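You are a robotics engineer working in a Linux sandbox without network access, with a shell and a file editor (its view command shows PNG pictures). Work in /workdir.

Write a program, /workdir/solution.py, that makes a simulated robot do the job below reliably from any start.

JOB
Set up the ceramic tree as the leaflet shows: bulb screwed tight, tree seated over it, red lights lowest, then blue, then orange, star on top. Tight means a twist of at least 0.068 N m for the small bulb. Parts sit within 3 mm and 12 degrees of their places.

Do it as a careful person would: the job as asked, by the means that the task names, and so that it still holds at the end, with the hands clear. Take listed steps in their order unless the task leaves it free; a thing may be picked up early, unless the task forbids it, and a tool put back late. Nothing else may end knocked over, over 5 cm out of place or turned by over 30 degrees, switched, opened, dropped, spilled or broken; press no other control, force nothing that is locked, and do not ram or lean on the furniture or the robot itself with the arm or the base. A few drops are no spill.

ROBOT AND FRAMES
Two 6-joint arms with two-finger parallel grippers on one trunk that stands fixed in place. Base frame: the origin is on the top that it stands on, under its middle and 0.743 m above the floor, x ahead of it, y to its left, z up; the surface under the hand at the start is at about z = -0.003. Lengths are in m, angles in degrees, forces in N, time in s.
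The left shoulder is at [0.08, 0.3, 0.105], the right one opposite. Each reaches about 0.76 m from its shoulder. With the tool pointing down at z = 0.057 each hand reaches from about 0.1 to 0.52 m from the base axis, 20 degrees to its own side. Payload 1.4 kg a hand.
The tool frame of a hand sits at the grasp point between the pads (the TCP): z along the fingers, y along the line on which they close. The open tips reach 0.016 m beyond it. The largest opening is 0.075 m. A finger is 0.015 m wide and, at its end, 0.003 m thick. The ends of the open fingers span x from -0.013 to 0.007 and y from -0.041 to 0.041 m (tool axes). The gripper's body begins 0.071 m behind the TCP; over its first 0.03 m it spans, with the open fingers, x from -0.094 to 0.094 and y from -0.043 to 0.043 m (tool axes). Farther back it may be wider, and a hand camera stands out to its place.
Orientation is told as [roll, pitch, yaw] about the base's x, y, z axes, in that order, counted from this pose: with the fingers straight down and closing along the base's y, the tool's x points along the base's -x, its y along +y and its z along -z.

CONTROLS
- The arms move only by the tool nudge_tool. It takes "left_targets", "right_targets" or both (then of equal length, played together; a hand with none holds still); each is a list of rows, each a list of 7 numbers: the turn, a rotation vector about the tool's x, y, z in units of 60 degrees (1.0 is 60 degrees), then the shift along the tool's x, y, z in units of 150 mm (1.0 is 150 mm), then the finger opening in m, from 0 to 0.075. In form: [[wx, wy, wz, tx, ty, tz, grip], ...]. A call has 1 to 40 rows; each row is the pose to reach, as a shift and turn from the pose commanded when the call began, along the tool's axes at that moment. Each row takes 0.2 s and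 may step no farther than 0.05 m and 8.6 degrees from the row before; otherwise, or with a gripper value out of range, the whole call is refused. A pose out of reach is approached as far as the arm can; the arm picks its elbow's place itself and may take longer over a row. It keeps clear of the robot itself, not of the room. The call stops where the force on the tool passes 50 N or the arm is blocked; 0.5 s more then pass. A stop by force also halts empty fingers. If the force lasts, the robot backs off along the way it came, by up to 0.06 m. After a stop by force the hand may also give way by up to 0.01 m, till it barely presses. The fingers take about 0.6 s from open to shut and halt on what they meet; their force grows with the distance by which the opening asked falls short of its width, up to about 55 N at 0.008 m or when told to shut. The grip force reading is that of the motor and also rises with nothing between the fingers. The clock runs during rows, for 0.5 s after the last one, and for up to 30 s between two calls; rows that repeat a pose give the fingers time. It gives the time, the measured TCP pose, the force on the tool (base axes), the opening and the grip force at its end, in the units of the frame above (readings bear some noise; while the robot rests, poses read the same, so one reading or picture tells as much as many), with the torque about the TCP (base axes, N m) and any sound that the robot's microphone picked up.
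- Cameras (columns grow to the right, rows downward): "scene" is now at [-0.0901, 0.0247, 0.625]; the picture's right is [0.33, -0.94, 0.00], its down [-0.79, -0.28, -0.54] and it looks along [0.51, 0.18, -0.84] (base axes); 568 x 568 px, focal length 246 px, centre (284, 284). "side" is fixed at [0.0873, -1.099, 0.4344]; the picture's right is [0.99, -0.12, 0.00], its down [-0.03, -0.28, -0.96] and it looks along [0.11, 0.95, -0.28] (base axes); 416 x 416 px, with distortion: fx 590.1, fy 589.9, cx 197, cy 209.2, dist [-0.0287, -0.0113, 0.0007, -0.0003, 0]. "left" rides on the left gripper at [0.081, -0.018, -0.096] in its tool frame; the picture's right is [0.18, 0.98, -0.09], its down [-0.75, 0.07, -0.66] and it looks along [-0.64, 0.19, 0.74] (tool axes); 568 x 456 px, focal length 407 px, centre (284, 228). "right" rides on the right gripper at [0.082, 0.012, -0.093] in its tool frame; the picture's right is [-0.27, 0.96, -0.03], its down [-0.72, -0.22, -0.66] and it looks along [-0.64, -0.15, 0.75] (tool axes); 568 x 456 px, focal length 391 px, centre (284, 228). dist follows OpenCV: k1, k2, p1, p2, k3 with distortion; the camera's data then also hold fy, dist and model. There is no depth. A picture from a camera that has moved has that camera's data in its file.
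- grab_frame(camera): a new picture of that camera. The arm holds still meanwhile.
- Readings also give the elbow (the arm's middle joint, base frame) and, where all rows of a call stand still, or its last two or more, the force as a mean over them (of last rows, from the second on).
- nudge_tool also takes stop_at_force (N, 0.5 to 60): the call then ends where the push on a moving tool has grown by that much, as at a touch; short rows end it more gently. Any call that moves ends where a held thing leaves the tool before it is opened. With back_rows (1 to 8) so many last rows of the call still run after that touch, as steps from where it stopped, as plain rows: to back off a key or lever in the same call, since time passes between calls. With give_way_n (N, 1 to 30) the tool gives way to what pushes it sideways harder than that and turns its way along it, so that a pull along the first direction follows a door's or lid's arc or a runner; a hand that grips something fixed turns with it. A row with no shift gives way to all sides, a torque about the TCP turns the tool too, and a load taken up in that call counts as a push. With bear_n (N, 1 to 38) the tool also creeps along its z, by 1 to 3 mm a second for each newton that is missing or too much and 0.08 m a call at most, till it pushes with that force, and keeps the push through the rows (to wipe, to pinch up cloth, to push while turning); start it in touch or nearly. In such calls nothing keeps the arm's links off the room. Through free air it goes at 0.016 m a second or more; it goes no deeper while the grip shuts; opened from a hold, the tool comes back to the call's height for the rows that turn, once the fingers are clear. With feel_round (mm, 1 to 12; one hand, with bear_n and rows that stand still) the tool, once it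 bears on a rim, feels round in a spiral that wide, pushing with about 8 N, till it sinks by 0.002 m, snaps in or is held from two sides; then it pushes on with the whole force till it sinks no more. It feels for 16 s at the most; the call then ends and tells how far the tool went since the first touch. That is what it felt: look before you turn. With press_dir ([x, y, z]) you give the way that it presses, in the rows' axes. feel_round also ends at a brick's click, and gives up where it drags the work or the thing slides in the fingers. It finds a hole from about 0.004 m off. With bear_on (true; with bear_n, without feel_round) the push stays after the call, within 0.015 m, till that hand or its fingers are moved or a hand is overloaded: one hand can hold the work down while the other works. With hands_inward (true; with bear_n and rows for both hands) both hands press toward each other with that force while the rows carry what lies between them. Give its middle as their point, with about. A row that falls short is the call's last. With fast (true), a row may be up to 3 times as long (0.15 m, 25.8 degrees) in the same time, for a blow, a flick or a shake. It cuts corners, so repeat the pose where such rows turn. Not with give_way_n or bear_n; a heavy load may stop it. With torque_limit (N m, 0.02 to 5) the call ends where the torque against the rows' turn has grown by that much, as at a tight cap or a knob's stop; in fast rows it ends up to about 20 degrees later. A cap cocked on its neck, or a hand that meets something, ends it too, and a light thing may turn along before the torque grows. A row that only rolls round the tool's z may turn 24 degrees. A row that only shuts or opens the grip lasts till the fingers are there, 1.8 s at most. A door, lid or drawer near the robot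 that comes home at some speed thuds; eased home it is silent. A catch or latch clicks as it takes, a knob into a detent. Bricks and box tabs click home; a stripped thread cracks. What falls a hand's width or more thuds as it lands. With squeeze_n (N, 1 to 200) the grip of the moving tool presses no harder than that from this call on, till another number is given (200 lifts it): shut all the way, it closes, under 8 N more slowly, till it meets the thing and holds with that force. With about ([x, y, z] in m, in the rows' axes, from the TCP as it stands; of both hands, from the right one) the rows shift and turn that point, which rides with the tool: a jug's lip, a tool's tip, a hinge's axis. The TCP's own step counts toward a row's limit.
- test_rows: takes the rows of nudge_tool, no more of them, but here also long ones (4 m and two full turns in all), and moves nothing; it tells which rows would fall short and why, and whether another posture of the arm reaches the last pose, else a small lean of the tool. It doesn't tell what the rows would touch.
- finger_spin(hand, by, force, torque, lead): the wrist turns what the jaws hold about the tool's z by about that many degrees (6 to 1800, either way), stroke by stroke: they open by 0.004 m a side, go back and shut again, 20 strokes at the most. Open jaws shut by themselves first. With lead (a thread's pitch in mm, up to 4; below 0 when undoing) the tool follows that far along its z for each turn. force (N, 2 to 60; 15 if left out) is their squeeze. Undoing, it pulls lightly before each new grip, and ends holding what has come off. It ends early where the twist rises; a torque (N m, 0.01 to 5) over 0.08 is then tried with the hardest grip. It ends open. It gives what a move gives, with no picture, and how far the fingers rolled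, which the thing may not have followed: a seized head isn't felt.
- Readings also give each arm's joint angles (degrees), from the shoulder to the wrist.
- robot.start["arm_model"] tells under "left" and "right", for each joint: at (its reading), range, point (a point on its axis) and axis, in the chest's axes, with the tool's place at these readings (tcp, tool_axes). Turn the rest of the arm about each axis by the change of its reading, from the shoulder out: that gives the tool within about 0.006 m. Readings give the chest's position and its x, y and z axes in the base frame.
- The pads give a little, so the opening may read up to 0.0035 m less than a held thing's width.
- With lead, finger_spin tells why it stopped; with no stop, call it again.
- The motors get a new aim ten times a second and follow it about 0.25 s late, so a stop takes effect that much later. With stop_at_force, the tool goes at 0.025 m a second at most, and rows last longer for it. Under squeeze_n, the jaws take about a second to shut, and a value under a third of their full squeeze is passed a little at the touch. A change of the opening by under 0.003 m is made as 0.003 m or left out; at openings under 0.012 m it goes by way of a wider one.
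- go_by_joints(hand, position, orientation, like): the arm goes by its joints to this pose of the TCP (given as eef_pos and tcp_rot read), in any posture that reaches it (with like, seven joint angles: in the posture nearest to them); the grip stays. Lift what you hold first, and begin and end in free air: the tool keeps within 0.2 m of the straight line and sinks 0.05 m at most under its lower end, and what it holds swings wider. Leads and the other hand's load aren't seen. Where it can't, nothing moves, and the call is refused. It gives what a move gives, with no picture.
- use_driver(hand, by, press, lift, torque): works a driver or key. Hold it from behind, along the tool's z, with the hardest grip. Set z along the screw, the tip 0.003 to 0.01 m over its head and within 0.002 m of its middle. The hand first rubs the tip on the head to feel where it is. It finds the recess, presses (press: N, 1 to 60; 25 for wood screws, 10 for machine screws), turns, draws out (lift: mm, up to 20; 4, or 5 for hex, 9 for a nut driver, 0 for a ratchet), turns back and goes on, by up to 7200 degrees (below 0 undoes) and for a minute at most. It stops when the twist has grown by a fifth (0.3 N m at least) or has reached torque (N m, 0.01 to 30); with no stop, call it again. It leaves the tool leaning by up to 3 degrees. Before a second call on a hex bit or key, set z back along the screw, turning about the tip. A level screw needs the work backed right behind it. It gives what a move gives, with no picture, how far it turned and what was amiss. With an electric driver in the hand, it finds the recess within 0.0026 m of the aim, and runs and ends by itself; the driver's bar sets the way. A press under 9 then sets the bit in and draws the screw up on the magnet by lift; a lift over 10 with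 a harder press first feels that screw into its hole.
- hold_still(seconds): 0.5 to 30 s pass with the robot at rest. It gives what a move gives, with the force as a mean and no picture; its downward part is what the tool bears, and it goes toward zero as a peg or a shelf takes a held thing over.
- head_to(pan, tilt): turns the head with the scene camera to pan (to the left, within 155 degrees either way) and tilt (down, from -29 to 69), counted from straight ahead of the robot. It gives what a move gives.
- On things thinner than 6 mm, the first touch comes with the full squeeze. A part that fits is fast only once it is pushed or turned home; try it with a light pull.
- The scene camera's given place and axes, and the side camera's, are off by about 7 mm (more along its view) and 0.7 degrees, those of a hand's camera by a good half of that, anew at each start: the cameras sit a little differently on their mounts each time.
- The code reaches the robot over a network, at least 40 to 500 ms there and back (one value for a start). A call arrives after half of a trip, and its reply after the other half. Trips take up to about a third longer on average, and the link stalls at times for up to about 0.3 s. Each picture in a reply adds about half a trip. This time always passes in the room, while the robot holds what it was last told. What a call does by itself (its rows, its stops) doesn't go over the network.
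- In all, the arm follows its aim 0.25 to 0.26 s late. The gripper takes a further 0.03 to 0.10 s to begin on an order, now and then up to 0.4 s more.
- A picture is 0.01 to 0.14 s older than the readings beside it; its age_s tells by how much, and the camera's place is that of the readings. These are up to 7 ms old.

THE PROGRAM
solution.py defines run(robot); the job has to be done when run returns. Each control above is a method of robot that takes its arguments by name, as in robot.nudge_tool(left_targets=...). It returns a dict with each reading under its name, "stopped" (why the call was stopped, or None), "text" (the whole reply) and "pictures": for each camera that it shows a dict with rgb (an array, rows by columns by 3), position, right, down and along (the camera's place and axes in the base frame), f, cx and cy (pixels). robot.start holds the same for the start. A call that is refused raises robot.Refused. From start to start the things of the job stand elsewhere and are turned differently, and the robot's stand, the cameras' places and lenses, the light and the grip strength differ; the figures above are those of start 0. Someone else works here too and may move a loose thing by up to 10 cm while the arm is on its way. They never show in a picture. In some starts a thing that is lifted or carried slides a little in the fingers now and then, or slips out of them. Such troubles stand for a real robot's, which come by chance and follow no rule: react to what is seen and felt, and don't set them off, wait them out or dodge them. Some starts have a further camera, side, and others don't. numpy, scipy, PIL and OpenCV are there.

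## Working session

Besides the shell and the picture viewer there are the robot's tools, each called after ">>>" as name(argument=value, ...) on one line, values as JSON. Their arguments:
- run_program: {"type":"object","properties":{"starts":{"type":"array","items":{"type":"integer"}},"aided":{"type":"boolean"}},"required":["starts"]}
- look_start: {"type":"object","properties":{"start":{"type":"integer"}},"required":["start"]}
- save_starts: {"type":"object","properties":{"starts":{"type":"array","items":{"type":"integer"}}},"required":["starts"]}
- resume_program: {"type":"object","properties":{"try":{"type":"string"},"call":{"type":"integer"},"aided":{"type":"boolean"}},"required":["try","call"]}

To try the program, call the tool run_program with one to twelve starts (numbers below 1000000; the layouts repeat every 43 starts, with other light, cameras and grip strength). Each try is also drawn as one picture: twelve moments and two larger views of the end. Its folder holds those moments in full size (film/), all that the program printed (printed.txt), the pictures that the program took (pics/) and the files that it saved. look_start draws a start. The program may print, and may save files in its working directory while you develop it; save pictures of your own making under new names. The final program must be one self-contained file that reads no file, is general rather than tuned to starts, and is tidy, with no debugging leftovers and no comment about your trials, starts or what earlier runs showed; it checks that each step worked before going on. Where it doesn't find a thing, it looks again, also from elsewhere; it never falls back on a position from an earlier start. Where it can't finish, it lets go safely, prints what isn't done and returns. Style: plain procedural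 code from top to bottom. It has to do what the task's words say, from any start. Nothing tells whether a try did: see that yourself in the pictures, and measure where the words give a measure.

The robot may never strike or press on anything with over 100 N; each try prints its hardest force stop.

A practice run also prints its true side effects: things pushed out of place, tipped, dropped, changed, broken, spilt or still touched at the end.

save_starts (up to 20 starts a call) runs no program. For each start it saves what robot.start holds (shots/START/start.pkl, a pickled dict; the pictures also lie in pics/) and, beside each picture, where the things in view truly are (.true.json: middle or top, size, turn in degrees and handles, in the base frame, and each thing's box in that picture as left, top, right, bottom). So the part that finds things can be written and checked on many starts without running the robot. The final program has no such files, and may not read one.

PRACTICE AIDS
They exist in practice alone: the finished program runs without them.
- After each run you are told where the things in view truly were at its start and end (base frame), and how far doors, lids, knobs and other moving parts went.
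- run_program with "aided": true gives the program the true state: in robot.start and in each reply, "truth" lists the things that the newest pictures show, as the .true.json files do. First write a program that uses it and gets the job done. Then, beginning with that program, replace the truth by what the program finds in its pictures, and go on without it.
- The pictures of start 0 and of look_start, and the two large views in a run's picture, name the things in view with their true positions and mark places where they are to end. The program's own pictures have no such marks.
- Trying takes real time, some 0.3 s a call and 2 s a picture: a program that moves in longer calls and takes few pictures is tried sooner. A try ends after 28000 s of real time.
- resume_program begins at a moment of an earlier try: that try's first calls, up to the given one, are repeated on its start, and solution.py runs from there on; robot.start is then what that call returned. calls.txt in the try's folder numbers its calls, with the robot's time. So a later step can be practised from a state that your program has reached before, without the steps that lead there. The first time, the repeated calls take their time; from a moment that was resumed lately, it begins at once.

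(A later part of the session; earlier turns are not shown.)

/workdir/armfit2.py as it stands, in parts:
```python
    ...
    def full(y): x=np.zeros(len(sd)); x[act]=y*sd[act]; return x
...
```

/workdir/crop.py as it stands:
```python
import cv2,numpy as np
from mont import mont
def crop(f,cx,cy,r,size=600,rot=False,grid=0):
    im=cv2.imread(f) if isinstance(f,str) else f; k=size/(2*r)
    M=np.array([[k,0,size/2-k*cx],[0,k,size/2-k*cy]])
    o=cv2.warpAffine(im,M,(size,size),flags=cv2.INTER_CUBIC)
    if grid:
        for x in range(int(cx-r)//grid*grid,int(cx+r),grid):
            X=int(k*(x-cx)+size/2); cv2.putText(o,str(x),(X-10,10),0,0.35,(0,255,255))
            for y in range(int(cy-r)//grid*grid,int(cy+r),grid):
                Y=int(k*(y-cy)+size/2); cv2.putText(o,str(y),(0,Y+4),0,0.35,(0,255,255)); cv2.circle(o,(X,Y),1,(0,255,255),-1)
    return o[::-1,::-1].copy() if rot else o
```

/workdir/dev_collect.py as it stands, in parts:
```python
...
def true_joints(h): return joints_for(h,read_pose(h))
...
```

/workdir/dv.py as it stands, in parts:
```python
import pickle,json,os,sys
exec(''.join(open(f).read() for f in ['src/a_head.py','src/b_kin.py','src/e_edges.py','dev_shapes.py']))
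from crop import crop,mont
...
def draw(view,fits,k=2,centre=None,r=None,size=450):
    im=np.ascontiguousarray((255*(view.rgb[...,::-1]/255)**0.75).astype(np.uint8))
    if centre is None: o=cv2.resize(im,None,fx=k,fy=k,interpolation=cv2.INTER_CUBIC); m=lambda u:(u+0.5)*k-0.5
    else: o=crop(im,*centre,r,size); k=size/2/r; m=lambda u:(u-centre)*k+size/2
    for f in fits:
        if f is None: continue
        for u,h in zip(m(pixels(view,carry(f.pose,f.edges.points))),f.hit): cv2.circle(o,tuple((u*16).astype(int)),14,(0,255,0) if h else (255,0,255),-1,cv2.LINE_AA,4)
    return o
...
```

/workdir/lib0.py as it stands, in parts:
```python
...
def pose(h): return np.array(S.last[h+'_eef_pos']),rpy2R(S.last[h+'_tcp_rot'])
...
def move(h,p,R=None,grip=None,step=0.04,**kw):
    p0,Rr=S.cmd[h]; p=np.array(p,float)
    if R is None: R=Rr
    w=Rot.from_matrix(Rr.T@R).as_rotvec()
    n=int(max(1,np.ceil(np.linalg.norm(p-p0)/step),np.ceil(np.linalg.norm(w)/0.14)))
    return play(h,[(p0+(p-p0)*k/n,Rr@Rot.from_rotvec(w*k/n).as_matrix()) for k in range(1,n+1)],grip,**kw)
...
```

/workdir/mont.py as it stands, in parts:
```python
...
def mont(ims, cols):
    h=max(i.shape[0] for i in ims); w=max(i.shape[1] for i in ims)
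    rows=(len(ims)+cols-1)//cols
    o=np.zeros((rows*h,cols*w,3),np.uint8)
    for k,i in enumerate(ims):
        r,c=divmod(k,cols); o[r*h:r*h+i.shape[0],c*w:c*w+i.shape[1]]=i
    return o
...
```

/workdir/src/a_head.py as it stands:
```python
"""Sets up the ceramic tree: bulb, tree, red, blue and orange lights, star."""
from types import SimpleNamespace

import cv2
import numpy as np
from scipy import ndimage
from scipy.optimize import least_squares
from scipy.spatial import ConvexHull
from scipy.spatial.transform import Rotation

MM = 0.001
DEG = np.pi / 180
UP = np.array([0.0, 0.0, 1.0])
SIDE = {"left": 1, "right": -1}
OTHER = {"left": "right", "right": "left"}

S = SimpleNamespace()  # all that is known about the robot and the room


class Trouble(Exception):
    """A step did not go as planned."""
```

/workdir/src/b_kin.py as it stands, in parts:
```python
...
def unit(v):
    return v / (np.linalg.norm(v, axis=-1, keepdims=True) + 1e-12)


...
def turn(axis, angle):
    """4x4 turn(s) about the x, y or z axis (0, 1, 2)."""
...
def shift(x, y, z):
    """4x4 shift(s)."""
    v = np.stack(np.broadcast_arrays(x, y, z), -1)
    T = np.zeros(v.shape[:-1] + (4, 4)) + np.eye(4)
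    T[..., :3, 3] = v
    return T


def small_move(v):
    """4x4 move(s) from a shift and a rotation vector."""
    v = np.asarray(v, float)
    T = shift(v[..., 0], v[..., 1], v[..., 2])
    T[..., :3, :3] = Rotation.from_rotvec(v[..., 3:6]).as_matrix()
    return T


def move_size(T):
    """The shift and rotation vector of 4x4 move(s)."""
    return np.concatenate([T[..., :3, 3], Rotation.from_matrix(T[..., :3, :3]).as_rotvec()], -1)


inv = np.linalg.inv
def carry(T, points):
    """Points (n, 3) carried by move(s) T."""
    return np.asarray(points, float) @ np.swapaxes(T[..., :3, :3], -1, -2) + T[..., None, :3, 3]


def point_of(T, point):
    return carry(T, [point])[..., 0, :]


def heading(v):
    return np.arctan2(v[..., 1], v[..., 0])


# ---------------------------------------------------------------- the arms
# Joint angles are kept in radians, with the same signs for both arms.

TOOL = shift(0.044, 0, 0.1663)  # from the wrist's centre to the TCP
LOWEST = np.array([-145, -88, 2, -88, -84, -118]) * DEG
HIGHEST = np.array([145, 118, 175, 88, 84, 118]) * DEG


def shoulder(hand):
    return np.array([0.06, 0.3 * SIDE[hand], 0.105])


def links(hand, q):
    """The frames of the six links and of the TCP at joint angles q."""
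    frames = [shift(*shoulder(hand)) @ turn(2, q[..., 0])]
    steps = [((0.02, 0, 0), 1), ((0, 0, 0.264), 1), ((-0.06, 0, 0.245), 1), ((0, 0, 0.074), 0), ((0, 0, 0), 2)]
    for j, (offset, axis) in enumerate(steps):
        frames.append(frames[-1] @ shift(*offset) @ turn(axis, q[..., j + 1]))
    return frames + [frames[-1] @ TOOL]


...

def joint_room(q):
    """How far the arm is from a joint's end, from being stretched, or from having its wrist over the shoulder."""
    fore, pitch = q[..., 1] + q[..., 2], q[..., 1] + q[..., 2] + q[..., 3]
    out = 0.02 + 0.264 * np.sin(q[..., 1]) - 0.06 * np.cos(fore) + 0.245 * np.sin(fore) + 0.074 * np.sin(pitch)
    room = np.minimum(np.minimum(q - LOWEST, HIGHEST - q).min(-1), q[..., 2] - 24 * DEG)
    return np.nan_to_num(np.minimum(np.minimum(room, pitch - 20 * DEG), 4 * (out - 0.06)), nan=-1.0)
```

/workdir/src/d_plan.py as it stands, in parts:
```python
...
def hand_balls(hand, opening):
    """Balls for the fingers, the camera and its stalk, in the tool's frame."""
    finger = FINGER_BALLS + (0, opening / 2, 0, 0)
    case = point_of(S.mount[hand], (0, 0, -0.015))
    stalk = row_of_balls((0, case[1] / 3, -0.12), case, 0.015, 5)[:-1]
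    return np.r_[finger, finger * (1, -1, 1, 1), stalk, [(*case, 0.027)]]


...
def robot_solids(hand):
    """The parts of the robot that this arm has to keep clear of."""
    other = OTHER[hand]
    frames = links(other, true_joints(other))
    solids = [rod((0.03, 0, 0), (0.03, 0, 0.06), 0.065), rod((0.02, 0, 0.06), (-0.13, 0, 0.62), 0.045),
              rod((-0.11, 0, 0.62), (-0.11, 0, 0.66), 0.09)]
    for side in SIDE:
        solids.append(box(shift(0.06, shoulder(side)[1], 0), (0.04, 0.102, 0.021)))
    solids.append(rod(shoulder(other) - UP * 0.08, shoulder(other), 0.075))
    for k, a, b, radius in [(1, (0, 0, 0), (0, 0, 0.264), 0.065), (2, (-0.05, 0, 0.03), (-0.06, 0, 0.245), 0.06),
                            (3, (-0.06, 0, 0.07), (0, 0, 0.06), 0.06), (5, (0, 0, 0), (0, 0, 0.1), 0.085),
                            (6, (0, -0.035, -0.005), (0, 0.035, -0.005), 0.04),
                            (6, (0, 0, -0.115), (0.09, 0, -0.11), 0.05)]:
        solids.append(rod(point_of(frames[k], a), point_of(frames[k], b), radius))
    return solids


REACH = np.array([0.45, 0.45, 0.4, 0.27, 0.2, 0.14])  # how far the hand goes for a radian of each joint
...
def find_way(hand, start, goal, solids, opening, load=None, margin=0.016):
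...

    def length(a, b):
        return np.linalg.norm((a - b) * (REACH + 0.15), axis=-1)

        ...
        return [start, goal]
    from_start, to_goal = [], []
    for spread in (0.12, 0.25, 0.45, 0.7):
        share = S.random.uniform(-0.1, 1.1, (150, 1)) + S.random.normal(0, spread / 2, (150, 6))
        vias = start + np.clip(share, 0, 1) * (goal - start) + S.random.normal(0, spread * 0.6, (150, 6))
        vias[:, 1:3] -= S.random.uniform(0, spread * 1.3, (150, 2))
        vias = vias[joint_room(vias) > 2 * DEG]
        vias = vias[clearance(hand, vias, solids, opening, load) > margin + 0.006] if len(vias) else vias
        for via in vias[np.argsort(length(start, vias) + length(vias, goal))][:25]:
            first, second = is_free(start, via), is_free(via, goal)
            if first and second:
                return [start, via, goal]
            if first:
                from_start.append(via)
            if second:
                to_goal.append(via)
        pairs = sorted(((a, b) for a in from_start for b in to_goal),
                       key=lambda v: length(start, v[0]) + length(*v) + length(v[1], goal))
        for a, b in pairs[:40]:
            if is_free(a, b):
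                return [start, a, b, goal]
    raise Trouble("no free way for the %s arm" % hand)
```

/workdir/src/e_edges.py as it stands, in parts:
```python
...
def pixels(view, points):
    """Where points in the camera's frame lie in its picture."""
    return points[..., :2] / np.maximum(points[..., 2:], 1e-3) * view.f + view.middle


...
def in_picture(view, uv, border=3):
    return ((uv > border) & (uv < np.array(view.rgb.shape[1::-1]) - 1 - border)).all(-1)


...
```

View /workdir/view/a.png

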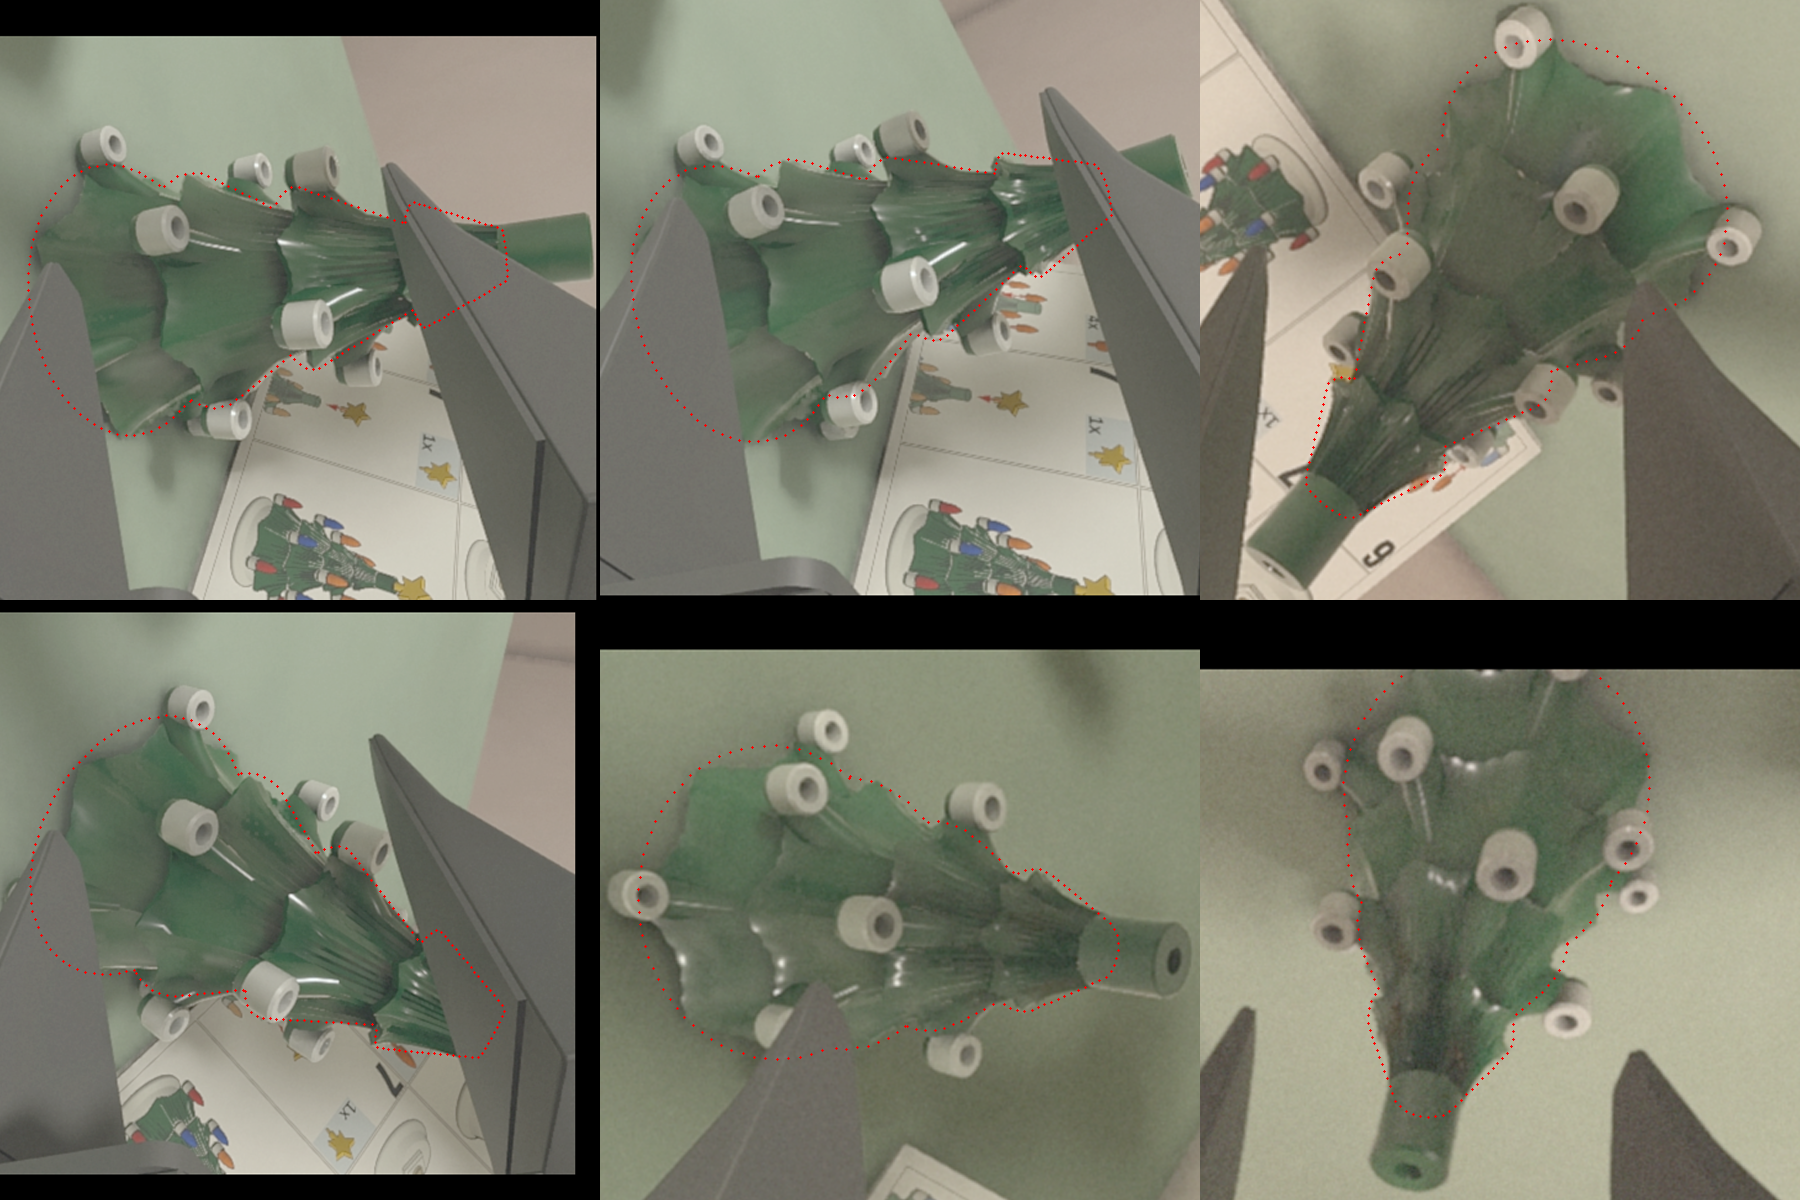

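```bash
cd /workdir && df -h . | tail -1 && python - <<'EOF'
s=open('src/b_kin.py').read()
i=s.index('def links(')
j=s.index('def joint_room')
s=s[:i]+'''def plain_links(foot, q):
    """The frames of the six links and of the TCP, for a faultless arm whose shoulder has the frame foot."""
    frames = [foot @ turn(2, q[..., 0])]
    steps = [((0.02, 0, 0), 1), ((0, 0, 0.264), 1), ((-0.06, 0, 0.245), 1), ((0, 0, 0.074), 0), ((0, 0, 0), 2)]
    for j, (offset, axis) in enumerate(steps):
        frames.append(frames[-1] @ shift(*offset) @ turn(axis, q[..., j + 1]))
    return frames + [frames[-1] @ TOOL]


def plain_joints(foot, T):
    """The joint angles that put a faultless arm's TCP at pose(s) T; NaN where it is out of reach."""
    T = inv(foot) @ T
    wrist = (T @ inv(TOOL))[..., :3, 3]
    yaw = heading(wrist)
    M = turn(2, -yaw) @ T
    lean = -np.arcsin(np.clip(M[..., 1, 2], -1, 1))
    roll = np.arctan2(M[..., 1, 0], M[..., 1, 1])
    pitch = np.arctan2(M[..., 0, 2], M[..., 2, 2]) % (2 * np.pi)
    x = np.hypot(wrist[..., 0], wrist[..., 1]) - 0.02 - 0.074 * np.sin(pitch)
    z = wrist[..., 2] - 0.074 * np.cos(pitch)
    upper, fore = 0.264, np.hypot(0.06, 0.245)
    c = (x * x + z * z - upper ** 2 - fore ** 2) / (2 * upper * fore)
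    bend = np.arccos(np.where(np.abs(c) <= 1, c, np.nan))
    lift = np.arctan2(x, z) - np.arctan2(fore * np.sin(bend), upper + fore * np.cos(bend))
    elbow = bend + np.arctan2(0.06, 0.245)
    return np.stack([yaw, lift, elbow, pitch - lift - elbow, lean, roll], -1)


def joint_loads(q):
    """The torque of the arm's own weight on each joint, in N m."""
    fore, pitch = q[..., 1] + q[..., 2], q[..., 1] + q[..., 2] + q[..., 3]
    wrist = (1.0 + 0.67 * np.cos(q[..., 4])) * np.sin(pitch) - 0.23 * np.cos(pitch)
    elbow = wrist + 4.7 * np.sin(fore) - 1.4 * np.cos(fore)
    lift, lean = elbow + 8.25 * np.sin(q[..., 1]), 0.67 * np.sin(q[..., 4]) * np.cos(pitch)
    return np.stack([0 * lift, lift, elbow, wrist, lean, 0 * lift], -1)


'''+s[j:]
s=s.replace('''def point_of(''','''def scaled(T, factor):
    """The move(s) T with the shift made longer by a factor."""
    return shift(*np.moveaxis(T[..., :3, 3] * (np.asarray(factor)[..., None] - 1), -1, 0)) @ T


def point_of(''')
s=s.replace('''def heading(v):
    return np.arctan2(v[..., 1], v[..., 0])
''','''def heading(v):
    return np.arctan2(v[..., 1], v[..., 0])


def length(v):
    return np.linalg.norm(v, axis=-1)


def angle_between(a, b):
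    return np.arccos(np.clip((unit(a) * unit(b)).sum(-1), -1, 1))


def doubt_of(mm, degrees, frame=np.eye(4)):
    """The covariance of a small move that has these spreads in the given frame."""
    A = move_size(frame @ small_move(np.eye(6) * 1e-6) @ inv(frame)).T / 1e-6
    return A @ np.diag(np.r_[np.ones(3) * mm * MM, np.ones(3) * degrees * DEG] ** 2) @ A.T
''')
open('src/b_kin.py','w').write(s)
s=open('src/d_plan.py').read()
s=s.replace('links(other, true_joints(other))','links(other, S.arm[other].joints)').replace('S.mount[hand]','mount_of(hand)')
s=s.replace('def length(a, b):\n        return np.linalg.norm((a - b) * (REACH + 0.15), axis=-1)','def way(a, b):\n        return length((a - b) * (REACH + 0.15))')
s=s.replace('length(start, vias) + length(vias, goal)','way(start, vias) + way(vias, goal)').replace('length(start, v[0]) + length(*v) + length(v[1], goal)','way(start, v[0]) + way(*v) + way(v[1], goal)')
open('src/d_plan.py','w').write(s)
EOF
cat > src/c_shapes.py <<'EOF'

# ---------------------------------------------------------------- shapes
# Each thing is a set of convex parts, in mm from its foot. The set's true size is measured as one factor.

def lathe(profile, at=(0, 0, 0), count=32):
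    a = np.arange(count) * 2 * np.pi / count
    return np.concatenate([np.c_[r * np.cos(a), r * np.sin(a), np.full(count, z)] for r, z in profile]) + at


def oblong(half_x, half_y, z, count=1):
    t, one = np.linspace(-1, 1, count, endpoint=False), np.ones(count)
    return np.c_[half_x * np.r_[t, one, -t, -one], half_y * np.r_[-one, t, one, -t], np.full(4 * count, z)]


def part(corners, colour, weight=1.0, reverse=0.0, solid=True):
    """weight: how much its edges count; reverse: how much they count with the contrast the other way round."""
    corners = np.asarray(corners, float) * MM
    middle = (corners.min(0) + corners.max(0)) / 2
    planes = np.unique(ConvexHull(corners).equations.round(7), axis=0) if solid else None
    return SimpleNamespace(corners=corners, colour=colour, weight=weight, reverse=reverse, planes=planes,
                           middle=middle, radius=length(corners - middle).max())


def round_about(radius, z, first):
    return [(radius * np.cos(a), radius * np.sin(a), z) for a in (first + 90 * np.arange(4)) * DEG]


LIGHTS = ("red", "blue", "orange")
CUPS = {"red": round_about(71.3, 19.7, 45), "blue": round_about(57.4, 64.7, 0), "orange": round_about(42.3, 109.9, 45)}
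BRANCHES = [(0, 50, 66, 33), (45, 94, 53, 22), (90, 136, 38, 14), (134, 163, 24, 10)]  # two heights, two radii
BOARD = np.array([87.9, 94.9, 15.2])  # half its width and depth, and its height
HOLES = [((i - 1.5) * 41.9, (j - 1.5) * 41.9, BOARD[2]) for i in range(4) for j in range(3)]
STEM = [(1.1, 0), (1.95, 0.9), (2.35, 2.2), (2.35, 11.3)]
HEAD = [(5.7, 11.3), (6.2, 17), (6.2, 22), (5.7, 27), (4.5, 32), (2.85, 36), (1.2, 38.8)]
THREAD = [(3, 0), (6.6, 3), (6.6, 15.1)]
GLASS = [(6.1, 15.1), (8.7, 22), (10.9, 28), (11.1, 33), (10.3, 39), (8.4, 45), (6, 50), (3.8, 53.3)]


def tree_shape():
    parts = []
    for cup in sum(CUPS.values(), []):
        parts += [part(lathe([(7.8, -12.2), (7.8, 0)], cup), "white", reverse=0.4),
                  part(lathe([(3.75, 0)], cup), "dark", 0.6, solid=False)]
    parts += [part(lathe([(10.4, 163.3), (10.4, 187)]), "green", 0.7, reverse=0.3),
              part(lathe([(3.85, 187)]), "dark", 0.4, solid=False)]
    return parts + [part(lathe([(r0 - 3, z0 + 1), (r1 - 1.5, z1)], count=12), "green", 0)
                    for z0, z1, r0, r1 in BRANCHES]


def base_shape():
    return [part(lathe([(62.1, 0), (62.1, 3.6), (57.9, 9.7)], count=64), "white", reverse=0.4),
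            part(lathe([(51.4, 12.1), (46.9, 25.3)], count=64), "white", reverse=0.4),
            part(np.r_[oblong(22.1, 22.1, 25.3), oblong(19.6, 19.6, 34.7)], "crease", 0.5, reverse=0.5),
            part(lathe([(10.6, 34.7), (10.6, 38.8)]), "brass")]


def board_shape():
    slab = part(np.r_[oblong(*BOARD[:2], 0, 7), oblong(*BOARD, 7)], "wood")
    return [slab] + [part(lathe([(2.8, 0)], hole, 16), "dark", solid=False) for hole in HOLES]


def star_shape():
    parts = [part(lathe(STEM), "yellow"), part(lathe([(5.5, 11.3), (5.5, 30)]), "yellow")]
    for point in np.arange(5) * 72:
        corners = [(23.2, point), (10.2, point + 36), (10.2, point - 36), (9.2, point + 180)]
        parts.append(part([(r * np.sin(a * DEG), y, 38.5 + r * np.cos(a * DEG))
                           for r, a in corners for y in (-5.8, 5.8)], "yellow"))
    return parts


def hand_shape(opening):
    """The fingers and the gripper's body in the tool's frame."""
    tip = [(7, 0, 16), (-4.7, 0, 16), (7, 2.9, 16.6), (-4.7, 2.5, 16.6)]
    knee = [(7.2, 0.75, -10.5), (-28.3, 0.75, -10.5), (7, 7.7, -10.5), (-28.3, 6.4, -10.5)]
    root = [(7.3, 3.55, -52), (7.1, 25, -52), (-56.8, 3.15, -40), (-56.8, 18, -40)]
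    rail = [(x, y, z) for x, z in [(9, -66), (-94, -66), (-94, -50)] for y in (3, 25)]
    parts = [part(np.r_[oblong(50, 43, -62), oblong(50, 43, -85)] + (-43, 0, 0), "dark", 0)]
    for side in (1, -1):
        for corners, weight in [(tip + knee, 1), (knee + root, 0.3), (root + rail, 0)]:
            parts.append(part((np.array(corners) + (0, opening / 2 / MM, 0)) * (1, side, 1), "dark", weight))
    return parts


SHAPES = {"tree": tree_shape(), "base": base_shape(), "board": board_shape(), "star": star_shape(),
          "bulb": [part(lathe(THREAD), "brass", 0.5), part(lathe(GLASS), "white", reverse=0.3)],
          **{colour: [part(lathe(STEM), colour), part(lathe(HEAD), colour)] for colour in LIGHTS}}

EOF
cat > t.py <<'EOF'
from dv import *
W,O=pickle.load(open('fits.pkl','rb'))
ims=[]
for n,c in [('base',4),('bulb',4),('star',4)]:
    L=sorted([o for o in O if o['name']==n],key=lambda o:o['f'].pose[2,3]); seen=set(); k=0
    for o in L:
        key=(o['run'],tuple((o['C'][:3,3]*30).round()))
        if key in seen: continue
        seen.add(key); v=o['view']; T=o['f'].pose
        u=pixels(v,carry(T,lathe([(32,25),(32,40)] if n=='base' else [(12,0),(12,60)])*MM))
        if not in_picture(v,u).all(): continue
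        ims.append(draw(v,[o['f']] if k%2 else [],centre=(u.min(0)+u.max(0))/2,r=np.ptp(u,axis=0).max()/2+8,size=400)); k+=1
        if k==c: break
cv2.imwrite('view/a.png',mont(ims,4))
EOF
python t.py
```

```text
/dev/vda        252G  3.1G   79G   4% /
```

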